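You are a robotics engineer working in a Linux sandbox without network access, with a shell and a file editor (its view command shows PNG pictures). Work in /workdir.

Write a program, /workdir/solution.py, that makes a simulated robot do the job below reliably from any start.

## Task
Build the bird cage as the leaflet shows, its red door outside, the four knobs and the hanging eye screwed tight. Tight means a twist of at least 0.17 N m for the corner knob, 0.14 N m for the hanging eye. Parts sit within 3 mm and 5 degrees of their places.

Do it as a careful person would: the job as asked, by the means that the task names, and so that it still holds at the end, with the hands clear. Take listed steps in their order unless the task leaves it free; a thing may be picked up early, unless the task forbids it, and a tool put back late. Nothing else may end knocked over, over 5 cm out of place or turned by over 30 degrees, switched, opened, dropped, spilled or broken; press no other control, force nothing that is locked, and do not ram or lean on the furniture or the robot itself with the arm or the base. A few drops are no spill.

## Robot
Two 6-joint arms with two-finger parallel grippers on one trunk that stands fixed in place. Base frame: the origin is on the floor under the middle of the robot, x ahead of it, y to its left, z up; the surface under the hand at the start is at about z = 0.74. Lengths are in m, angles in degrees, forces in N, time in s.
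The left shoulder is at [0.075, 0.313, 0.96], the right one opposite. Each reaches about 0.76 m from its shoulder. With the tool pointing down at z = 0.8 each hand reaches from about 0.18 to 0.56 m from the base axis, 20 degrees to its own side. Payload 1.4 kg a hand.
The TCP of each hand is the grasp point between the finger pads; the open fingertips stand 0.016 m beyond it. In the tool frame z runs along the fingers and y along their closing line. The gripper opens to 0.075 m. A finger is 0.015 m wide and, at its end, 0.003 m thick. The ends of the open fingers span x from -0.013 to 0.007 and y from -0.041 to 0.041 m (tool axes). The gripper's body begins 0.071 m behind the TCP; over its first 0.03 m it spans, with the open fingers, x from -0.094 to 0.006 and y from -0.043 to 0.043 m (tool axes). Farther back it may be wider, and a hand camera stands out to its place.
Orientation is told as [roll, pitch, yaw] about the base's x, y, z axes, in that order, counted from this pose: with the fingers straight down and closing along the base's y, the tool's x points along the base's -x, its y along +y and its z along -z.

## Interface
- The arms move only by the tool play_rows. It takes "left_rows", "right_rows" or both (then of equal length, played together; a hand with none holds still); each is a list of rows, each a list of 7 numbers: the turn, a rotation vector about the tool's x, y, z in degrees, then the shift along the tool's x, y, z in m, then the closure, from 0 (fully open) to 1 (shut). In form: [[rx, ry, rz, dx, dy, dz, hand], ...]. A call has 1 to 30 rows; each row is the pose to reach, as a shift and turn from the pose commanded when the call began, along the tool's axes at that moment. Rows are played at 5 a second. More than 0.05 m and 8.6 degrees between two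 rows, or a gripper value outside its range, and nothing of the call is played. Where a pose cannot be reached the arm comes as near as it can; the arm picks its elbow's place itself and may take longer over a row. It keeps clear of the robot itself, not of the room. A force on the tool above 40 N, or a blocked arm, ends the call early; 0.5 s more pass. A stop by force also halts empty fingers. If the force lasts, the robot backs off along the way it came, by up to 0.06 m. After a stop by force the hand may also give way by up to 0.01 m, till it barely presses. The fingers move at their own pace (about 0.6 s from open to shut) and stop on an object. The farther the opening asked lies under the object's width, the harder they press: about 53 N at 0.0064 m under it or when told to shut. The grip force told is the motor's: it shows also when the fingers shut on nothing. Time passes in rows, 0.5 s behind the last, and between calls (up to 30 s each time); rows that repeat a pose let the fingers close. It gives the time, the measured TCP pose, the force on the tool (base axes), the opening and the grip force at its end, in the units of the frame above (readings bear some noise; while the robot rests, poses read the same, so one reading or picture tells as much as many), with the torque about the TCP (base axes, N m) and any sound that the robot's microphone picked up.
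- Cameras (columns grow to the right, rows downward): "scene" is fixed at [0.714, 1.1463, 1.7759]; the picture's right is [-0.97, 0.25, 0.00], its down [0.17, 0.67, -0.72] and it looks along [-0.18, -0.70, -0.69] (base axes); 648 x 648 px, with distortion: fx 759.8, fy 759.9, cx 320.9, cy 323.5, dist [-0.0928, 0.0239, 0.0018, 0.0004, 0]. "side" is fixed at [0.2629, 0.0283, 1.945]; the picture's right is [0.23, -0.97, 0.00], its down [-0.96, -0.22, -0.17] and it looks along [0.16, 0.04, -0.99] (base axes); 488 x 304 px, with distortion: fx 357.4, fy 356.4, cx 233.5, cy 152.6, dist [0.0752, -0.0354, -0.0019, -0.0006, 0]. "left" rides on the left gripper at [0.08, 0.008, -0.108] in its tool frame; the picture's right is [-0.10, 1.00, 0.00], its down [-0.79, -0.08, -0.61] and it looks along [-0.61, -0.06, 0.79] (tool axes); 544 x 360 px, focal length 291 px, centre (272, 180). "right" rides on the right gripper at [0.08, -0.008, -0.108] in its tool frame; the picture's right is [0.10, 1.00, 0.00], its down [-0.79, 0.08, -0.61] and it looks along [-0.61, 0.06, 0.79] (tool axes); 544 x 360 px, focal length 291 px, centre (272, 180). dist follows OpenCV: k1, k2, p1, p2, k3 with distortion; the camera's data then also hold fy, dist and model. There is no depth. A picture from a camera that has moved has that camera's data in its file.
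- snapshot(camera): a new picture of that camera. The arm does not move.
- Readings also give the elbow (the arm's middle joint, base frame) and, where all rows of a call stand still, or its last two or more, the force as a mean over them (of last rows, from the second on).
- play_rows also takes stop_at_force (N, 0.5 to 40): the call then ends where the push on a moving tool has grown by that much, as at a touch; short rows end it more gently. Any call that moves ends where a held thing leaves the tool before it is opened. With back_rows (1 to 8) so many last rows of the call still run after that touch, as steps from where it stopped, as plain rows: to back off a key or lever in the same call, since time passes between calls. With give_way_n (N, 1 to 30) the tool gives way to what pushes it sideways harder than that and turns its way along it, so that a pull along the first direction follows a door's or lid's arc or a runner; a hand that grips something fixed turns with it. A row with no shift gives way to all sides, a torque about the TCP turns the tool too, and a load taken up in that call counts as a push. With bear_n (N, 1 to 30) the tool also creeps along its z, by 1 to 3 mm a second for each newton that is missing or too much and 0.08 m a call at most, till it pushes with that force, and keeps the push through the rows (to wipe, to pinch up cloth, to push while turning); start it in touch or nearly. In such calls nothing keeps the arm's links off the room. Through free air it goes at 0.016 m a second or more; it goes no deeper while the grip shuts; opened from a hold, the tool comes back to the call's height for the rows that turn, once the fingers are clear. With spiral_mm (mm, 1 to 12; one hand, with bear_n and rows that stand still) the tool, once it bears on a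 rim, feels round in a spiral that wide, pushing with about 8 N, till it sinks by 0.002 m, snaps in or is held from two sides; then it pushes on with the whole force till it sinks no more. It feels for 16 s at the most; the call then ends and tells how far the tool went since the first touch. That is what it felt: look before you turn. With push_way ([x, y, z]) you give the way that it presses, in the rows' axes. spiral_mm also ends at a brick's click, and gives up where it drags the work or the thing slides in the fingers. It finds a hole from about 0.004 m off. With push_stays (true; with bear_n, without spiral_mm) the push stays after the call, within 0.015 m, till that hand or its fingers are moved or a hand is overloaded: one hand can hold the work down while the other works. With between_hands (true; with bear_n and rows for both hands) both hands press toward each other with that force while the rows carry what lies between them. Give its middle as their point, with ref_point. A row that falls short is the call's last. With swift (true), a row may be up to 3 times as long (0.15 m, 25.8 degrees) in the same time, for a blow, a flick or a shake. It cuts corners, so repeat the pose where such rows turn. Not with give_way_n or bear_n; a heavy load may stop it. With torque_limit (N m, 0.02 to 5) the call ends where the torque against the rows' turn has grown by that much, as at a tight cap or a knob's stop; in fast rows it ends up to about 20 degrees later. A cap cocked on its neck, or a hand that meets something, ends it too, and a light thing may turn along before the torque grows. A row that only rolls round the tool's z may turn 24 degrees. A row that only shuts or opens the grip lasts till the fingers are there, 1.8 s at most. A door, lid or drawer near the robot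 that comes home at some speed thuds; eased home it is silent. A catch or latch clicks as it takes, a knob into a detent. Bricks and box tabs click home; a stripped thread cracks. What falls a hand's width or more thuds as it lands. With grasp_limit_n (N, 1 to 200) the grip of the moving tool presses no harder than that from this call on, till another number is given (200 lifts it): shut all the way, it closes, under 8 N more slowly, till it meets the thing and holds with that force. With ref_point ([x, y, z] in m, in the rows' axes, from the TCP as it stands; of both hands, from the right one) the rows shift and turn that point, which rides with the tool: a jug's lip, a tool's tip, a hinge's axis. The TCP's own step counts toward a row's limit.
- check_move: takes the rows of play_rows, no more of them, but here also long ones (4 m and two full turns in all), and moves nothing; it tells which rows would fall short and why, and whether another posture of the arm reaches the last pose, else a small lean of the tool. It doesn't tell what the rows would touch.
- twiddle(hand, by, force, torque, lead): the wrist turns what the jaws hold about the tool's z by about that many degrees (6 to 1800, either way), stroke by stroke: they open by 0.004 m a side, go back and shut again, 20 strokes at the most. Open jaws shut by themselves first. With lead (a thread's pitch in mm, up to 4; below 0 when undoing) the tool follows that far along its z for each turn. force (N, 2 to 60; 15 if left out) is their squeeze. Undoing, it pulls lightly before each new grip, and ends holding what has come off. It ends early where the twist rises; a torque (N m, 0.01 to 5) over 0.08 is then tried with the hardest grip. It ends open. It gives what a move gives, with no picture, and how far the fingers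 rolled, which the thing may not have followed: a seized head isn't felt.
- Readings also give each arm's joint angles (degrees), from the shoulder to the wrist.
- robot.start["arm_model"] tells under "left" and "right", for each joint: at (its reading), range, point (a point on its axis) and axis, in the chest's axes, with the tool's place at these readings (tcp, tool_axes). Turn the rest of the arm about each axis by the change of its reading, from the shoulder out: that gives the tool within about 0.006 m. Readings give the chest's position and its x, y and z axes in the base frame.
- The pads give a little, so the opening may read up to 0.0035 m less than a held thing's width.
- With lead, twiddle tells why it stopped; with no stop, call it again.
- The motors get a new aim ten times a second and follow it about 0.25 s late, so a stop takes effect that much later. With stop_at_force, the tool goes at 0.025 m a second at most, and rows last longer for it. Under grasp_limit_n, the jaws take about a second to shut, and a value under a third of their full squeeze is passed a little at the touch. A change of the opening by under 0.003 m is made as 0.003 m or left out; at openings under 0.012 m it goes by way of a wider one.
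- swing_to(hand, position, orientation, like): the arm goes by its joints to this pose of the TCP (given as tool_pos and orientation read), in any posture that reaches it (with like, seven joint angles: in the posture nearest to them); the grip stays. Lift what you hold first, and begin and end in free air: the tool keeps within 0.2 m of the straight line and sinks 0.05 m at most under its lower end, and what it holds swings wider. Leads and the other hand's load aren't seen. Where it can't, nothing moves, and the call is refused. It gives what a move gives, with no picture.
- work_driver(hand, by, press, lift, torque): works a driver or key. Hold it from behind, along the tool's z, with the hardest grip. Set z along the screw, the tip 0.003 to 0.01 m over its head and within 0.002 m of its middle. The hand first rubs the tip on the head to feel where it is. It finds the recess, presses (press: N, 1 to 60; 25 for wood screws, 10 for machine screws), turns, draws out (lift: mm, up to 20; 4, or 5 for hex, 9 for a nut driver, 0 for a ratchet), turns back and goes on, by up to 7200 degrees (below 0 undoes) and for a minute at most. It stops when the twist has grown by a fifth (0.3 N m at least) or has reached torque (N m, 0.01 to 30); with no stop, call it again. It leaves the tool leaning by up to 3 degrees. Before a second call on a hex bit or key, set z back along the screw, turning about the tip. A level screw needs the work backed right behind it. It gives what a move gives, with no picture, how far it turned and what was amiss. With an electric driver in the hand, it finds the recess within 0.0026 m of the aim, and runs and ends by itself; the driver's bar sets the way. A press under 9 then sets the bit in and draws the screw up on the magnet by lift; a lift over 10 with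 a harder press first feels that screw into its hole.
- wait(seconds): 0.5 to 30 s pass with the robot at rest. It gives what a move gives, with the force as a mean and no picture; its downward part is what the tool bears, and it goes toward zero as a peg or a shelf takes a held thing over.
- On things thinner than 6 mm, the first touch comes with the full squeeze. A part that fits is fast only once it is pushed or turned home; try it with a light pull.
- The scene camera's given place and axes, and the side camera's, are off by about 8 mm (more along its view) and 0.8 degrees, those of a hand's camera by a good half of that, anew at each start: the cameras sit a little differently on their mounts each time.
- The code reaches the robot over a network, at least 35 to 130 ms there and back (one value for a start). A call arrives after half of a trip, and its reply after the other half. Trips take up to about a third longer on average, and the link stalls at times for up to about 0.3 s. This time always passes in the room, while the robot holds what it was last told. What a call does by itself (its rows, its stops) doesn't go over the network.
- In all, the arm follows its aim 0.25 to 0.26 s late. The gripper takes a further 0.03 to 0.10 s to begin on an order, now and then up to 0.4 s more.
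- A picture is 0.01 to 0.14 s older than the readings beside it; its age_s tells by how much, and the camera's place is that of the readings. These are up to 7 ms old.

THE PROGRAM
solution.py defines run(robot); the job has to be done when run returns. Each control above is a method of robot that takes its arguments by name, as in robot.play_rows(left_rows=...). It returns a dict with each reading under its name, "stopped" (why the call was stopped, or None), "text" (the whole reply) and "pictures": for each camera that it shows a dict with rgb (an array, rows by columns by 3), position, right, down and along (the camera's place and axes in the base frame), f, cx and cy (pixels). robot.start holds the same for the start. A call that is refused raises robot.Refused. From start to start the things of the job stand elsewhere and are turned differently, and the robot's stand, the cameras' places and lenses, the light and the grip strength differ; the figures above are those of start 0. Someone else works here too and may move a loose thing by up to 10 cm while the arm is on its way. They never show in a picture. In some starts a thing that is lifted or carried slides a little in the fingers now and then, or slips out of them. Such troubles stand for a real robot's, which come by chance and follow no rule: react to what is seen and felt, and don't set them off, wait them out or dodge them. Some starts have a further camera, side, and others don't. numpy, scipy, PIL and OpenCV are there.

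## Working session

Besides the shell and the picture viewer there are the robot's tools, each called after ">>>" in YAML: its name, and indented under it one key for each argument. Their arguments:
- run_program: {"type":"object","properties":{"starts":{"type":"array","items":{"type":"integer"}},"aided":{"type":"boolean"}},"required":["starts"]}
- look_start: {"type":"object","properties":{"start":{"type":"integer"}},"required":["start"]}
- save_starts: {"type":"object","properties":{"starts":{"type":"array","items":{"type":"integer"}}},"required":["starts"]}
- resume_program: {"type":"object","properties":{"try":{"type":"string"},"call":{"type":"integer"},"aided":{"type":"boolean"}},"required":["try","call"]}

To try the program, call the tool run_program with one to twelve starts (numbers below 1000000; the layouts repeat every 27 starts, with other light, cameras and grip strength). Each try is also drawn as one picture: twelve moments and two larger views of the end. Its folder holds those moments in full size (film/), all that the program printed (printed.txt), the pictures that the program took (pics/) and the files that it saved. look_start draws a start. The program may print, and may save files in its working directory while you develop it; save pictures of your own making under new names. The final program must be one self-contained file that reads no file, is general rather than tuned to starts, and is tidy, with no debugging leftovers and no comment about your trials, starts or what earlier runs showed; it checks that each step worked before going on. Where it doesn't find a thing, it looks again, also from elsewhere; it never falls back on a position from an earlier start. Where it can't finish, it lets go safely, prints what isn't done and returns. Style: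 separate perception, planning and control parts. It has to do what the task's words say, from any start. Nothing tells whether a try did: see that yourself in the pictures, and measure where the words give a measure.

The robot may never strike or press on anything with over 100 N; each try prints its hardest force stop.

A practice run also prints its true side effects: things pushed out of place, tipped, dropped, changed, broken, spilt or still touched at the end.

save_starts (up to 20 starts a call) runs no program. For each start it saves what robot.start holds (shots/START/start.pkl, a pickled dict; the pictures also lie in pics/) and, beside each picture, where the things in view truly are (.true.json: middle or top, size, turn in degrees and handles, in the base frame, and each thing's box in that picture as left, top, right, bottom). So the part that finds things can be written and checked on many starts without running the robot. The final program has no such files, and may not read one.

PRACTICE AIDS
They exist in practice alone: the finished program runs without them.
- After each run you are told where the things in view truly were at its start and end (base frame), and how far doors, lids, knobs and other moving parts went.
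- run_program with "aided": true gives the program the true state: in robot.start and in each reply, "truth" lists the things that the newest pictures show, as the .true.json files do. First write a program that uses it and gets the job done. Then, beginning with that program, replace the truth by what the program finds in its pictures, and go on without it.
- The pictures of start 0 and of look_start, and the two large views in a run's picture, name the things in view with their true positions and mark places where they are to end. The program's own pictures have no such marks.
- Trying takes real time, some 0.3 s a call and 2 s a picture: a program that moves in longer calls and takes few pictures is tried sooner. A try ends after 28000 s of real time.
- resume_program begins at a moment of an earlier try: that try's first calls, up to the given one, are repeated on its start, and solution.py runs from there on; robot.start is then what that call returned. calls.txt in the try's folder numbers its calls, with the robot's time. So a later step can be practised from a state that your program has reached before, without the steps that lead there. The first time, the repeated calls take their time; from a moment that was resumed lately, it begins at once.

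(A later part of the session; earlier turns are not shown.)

```bash
cd /workdir; sed -n 4,176p src/g_find.py | grep -v '^$'; grep -n "def " src/a_geom.py src/b_shape.py | cut -d: -f3- | tr -d '\n' | sed 's/def / /g' | cut -c1-1500
```

```text
def likeness(tones, material):
    """The probability density of tones under a material."""
    x, y = unit(TONES[material, 1:] - GREY)
    scaled = (tones - TONES[material]) @ (np.array([(1, 0, 0), (0, x, -y), (0, y, x)]) / TONE_SPREADS[material])
    return np.exp(-0.5 * (scaled ** 2).sum(-1)) / (15.7 * TONE_SPREADS[material].prod())
class Chart:
    """How much better each material explains each pixel than the things that are known do."""
    def __init__(self, picture, into, things):
        self.picture, self.into = picture, into
        self.placed = [(thing.kind.shape, into @ thing.pose()) for thing in things]
        shown, self.depth = np.zeros_like(picture.sight, np.uint8), np.full_like(picture.sight, 9)
        if things:
            shown, self.depth = Tracer(picture, self.placed).render()
        tones = tone(picture.smooth)
        v, u = np.mgrid[:picture.height:4, :picture.width:4].reshape(2, -1)
        ahead = (np.abs(self.hits(u, v, TABLE_Z)[:, :2] - (0.6, 0)) < (0.25, 0.45)).all(1)
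        bare = (shown[v, u] == TABLE) | ahead & (shown[v, u] == UNKNOWN)
        cast, sample = np.zeros(3), tones[v, u][bare & (picture.sight[v, u] > 50)]
        for _ in range(4):
            weights = likeness(sample - cast, TABLE)
            cast = weights @ (sample - TONES[TABLE]) * (0.4, 0.7, 0.7) / (weights.sum() + 2000)
        like = np.array([likeness(tones - cast, material) for material in range(len(TONES))], np.float32)
        expected = np.max([like[m] * cv2.dilate(np.uint8(shown == m), np.ones((3, 3))) for m in np.unique(shown)], 0)
        self.gain = np.log((like + 0.4) / (expected + 0.4))
        self.gain[:, (shown == PAPER) | (picture.sight < 50)] = 0
    def hits(self, u, v, height):
        """Where the rays of pixels meet a level plane."""
        camera = inv(self.into)
        rays = self.picture.rays(np.column_stack([u, v])) @ camera[:3, :3].T
        return camera[:3, 3] + rays * ((height - camera[2, 3]) / np.minimum(rays[:, 2], -0.05))[:, None]
    def score(self, kind, poses, count):
        """How well each of the poses explains the picture's colours."""
        chosen = np.linspace(0, len(kind.points) - 1, count).astype(int)
        poses = self.into @ poses
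        turn = poses[:, :3, :3].transpose(0, 2, 1)
        points = kind.points[chosen] @ turn + poses[:, None, :3, 3]
        depth = np.maximum(points[..., 2], 0.03)
        area = np.maximum(-(kind.normals[chosen] @ turn * points).sum(2), 0) / depth ** 3
        u, v = np.rint(self.picture.project(points)).astype(int).transpose(2, 0, 1)
        inside = (u >= 0) & (v >= 0) & (u < self.picture.width) & (v < self.picture.height)
        u, v = u * inside, v * inside
        gain = self.gain[kind.materials[chosen], v, u] * (inside & (depth < self.depth[v, u] + 0.01))
        pixels = area.sum(1) * kind.area * len(kind.points) / count * self.picture.f ** 2
        return (gain * area).sum(1) / (area.sum(1) + 1e-9) * np.log1p(pixels / 100) / 3
    def support(self, kind, T, rng):
        """The best support that the picture's edges give to a pose near T, weighted by their number, and that pose."""
        slip, tip = 2 + 60 * kind.radius, 0.5 if kind.radius > 0.05 else 5
        carry = twice(self.into[:3, :3]) @ lever(-T[:3, :3] @ kind.middle)
        reach = np.clip(2.5 * slip * MM * self.picture.f / np.linalg.norm(apply(self.into @ T, kind.middle)), 5, 30)
        guess, evidence = fit_body(lambda U: Marks(self.picture, self.placed + [(kind.shape, U)], [len(self.placed)]),
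                                   self.into @ T, carry @ spread((slip, slip, 2), (tip, tip, 8)) @ carry.T, reach, rng)
        if evidence is None:
            return 0.0, T
        return (evidence.support - SUPPORTED) * math.log1p(evidence.count / 20), inv(self.into) @ nudge(guess, evidence.move)
class Finder:
    """Searches pictures for things that lie at unknown places."""
    def __init__(self, world):
        self.world, self.rng = world, world.rng
    def charts(self, pictures):
        return [Chart(picture, inv(picture.place if picture.name in HANDS else picture.camera.pose()), self.world.known())
                for picture in pictures]
    def ground(self, points, kind):
        """The height of the table, or of a flat thing on it, under points."""
        height = np.full(points.shape[:-1], TABLE_Z)
        for thing in (self.world.things[name] for name in ("rack", "base")):
            if thing.known and kind.radius < 0.13:
                shape = thing.kind.shape
                over = (np.abs(apply(inv(thing.pose()), points) - shape.centre[0]) < shape.half[0])[..., :2].all(-1)
                height[over] = TABLE_Z + 2 * shape.half[0, 2]
        return height
    def lay(self, kind, rests, places):
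        """Poses of a kind at rest, from rows of x, y and yaw."""
        poses = np.tile(np.eye(4), (len(places), 1, 1))
        poses[:, :3, :3], poses[:, :2, 3] = turns(2, places[:, 2]), places[:, :2]
        poses[:, 2, 3] = self.ground(poses[:, :3, 3], kind)
        return poses @ np.array(kind.rests)[rests]
    def guesses(self, kind, chart, count):
        """Rests and places that put a point of the kind on a pixel of that point's colour."""
        material = np.bincount(kind.materials, (kind.normals[:, 2] > 0.5) + 0.3).argmax()
        odds = np.maximum(chart.gain[material].ravel() - 0.7, 0).astype(float) ** 2 + 1e-9
        v, u = np.divmod(self.rng.choice(len(odds), count, p=odds / odds.sum()), chart.picture.width)
        rests, yaw = self.rng.integers(len(kind.rests), size=count), self.rng.uniform(-math.pi, math.pi, count)
        rest = np.array(kind.rests)[rests]
        spot = kind.points[self.rng.choice(np.flatnonzero(kind.materials == material), count)]
        spot = np.einsum("nij,nj->ni", turns(2, yaw), np.einsum("nij,nj->ni", rest[:, :3, :3], spot) + rest[:, :3, 3])
        return rests, np.column_stack([(chart.hits(u, v, TABLE_Z + spot[:, 2]) - spot)[:, :2], yaw])
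    def search(self, kind, charts, allowed, tries=6):
        """The likeliest resting poses of a kind with their scores, the best first."""
        def score(rests, places, count):
            poses = self.lay(kind, rests, places)
            return sum(chart.score(kind, poses, count) for chart in charts) - 99.0 * ~allowed(places)
        rests, places = map(np.concatenate, zip(*(self.guesses(kind, chart, 12000 // len(charts)) for chart in charts)))
        rests, places = rests[allowed(places)][:5000], places[allowed(places)][:5000]
        scores, found = score(rests, places, 60), []
        while len(found) < tries and scores.max(initial=-99) > -50:
            best = scores.argmax()
            rest, cloud = rests[best], places[best:best + 1]
            for size in (0.2, 0.12, 0.07, 0.04, 0.025):
                jitter = self.rng.normal(size=(120, 3)) * size * (kind.radius, kind.radius, 1.6)
                cloud = np.vstack([cloud, cloud[self.rng.integers(len(cloud), size=120)] + jitter])
                merits = score(np.full(len(cloud), rest), cloud, 240)
                cloud = cloud[np.argsort(-merits)[:8]]
            T = self.lay(kind, [rest], cloud[:1])[0]
            supports, fitted = zip(*(chart.support(kind, T, self.rng) for chart in charts))
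            U = fitted[np.argmax(supports)]
            cloud[0] = (*apply(U, kind.middle)[:2], cloud[0, 2] + gap(U, T)[5])
            found.append((merits.max() + 4 * sum(supports), self.lay(kind, [rest], cloud[:1])[0]))
            period = 2 * math.pi / len(kind.twins) if kind.rests[rest][2, 2] > 0.99 else 2 * math.pi
            for centre in (places[best], cloud[0]):
                alike = (rests == rest) & (np.abs(wrap(places[:, 2] - centre[2], period)) < 35 * DEG)
                scores[alike & (np.linalg.norm(places[:, :2] - centre[:2], axis=1) < kind.radius)] = -99
        return sorted(found, key=lambda pair: -pair[0])
    def on_table(self, places):
        table = self.world.things["table"]
        if not table.known:
            return (places[:, 0] > 0.2) & (places[:, 0] < 0.95) & (np.abs(places[:, 1]) < 0.8)
        local = apply(inv(table.pose()), places * (1, 1, 0))
        return (np.abs(local) < table.kind.shape.hi)[:, :2].all(1)
    def best(self, thing, charts, near=None, within=0.15, looks=None):
        """The best score and pose for a thing on the table, clear of the others of its size."""
        others = [one.middle()[:2] for one in self.world.known() if one is not thing and one.parent is self.world.room
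                  and 0.6 < one.kind.radius / thing.kind.radius < 1.6 and one.kind.radius < 0.05]
        def allowed(places):
            ok = self.on_table(places)
            for middle in others:
                ok &= np.linalg.norm(places[:, :2] - middle, axis=1) > 0.018
            return ok if near is None else ok & (np.linalg.norm(places[:, :2] - near[:2], axis=1) < within)
        return (self.search(looks or thing.kind, charts, allowed) or [(-math.inf, None)])[0]
    def settle(self, thing, T):
        """Notes that a thing has been found at about the pose T."""
        small = thing.kind.radius < 0.05
        thing.reset(self.world.room, T, spread((0, 0, 0.1), 0.05))
        thing.loosen(spread((4, 4, 1.5), (5, 5, 12)) if small else spread((12, 12, 0), (0, 0, 3)), thing.kind.middle)
        thing.known = True
    def find(self, things, pictures, least=1.0, **where):
        """Finds lost things in pictures, the plainest first; gives those that it does not find."""
        lost = list(things)
        for thing in lost:
            thing.known = False
        while lost:
            charts, found = self.charts(pictures), []
            firsts = {thing.kind: thing for thing in reversed(lost)}.values()
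            for (score, T), thing in sorted(((self.best(thing, charts, **where), thing) for thing in firsts), key=lambda one: -one[0][0]):
                if score > least and all(np.linalg.norm(apply(T, thing.kind.middle) - one.middle())
                                         > min(one.kind.radius, thing.kind.radius) for one in found):
                    self.settle(thing, T)
                    found.append(thing)
            if not found:
                break
            lost = [thing for thing in lost if thing not in found]
        return lost
 unit(v): rot_x(a): rot_y(a): rot_z(a): skew(v): rot(vector): rotvec(R): pose(p=(0, 0, 0), R=None): flat_pose(x, y, yaw, z=TABLE_Z): inv(T): apply(T, points): shifted(T, offset): turned(T, R, about): nudge(T, d): gap(T, U): lever(arm): twice(R): spread(shift, turn): yaw_of(T): tilt_of(T): wrap(a, period=2 * math.pi): align(a, b):     __init__(self):     box(self, x, y, z, material, R=None, edges=True, bevel=0.5):     tube(self, a, b, radius, material, bore=0.0, rims=True, edges=True):     ball(self, centre, radius, material):     include(self, other, T):     done(self):     distance(self, points):     skin(self, count, rng):     cover(self, size):     outline(self, eye):
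```

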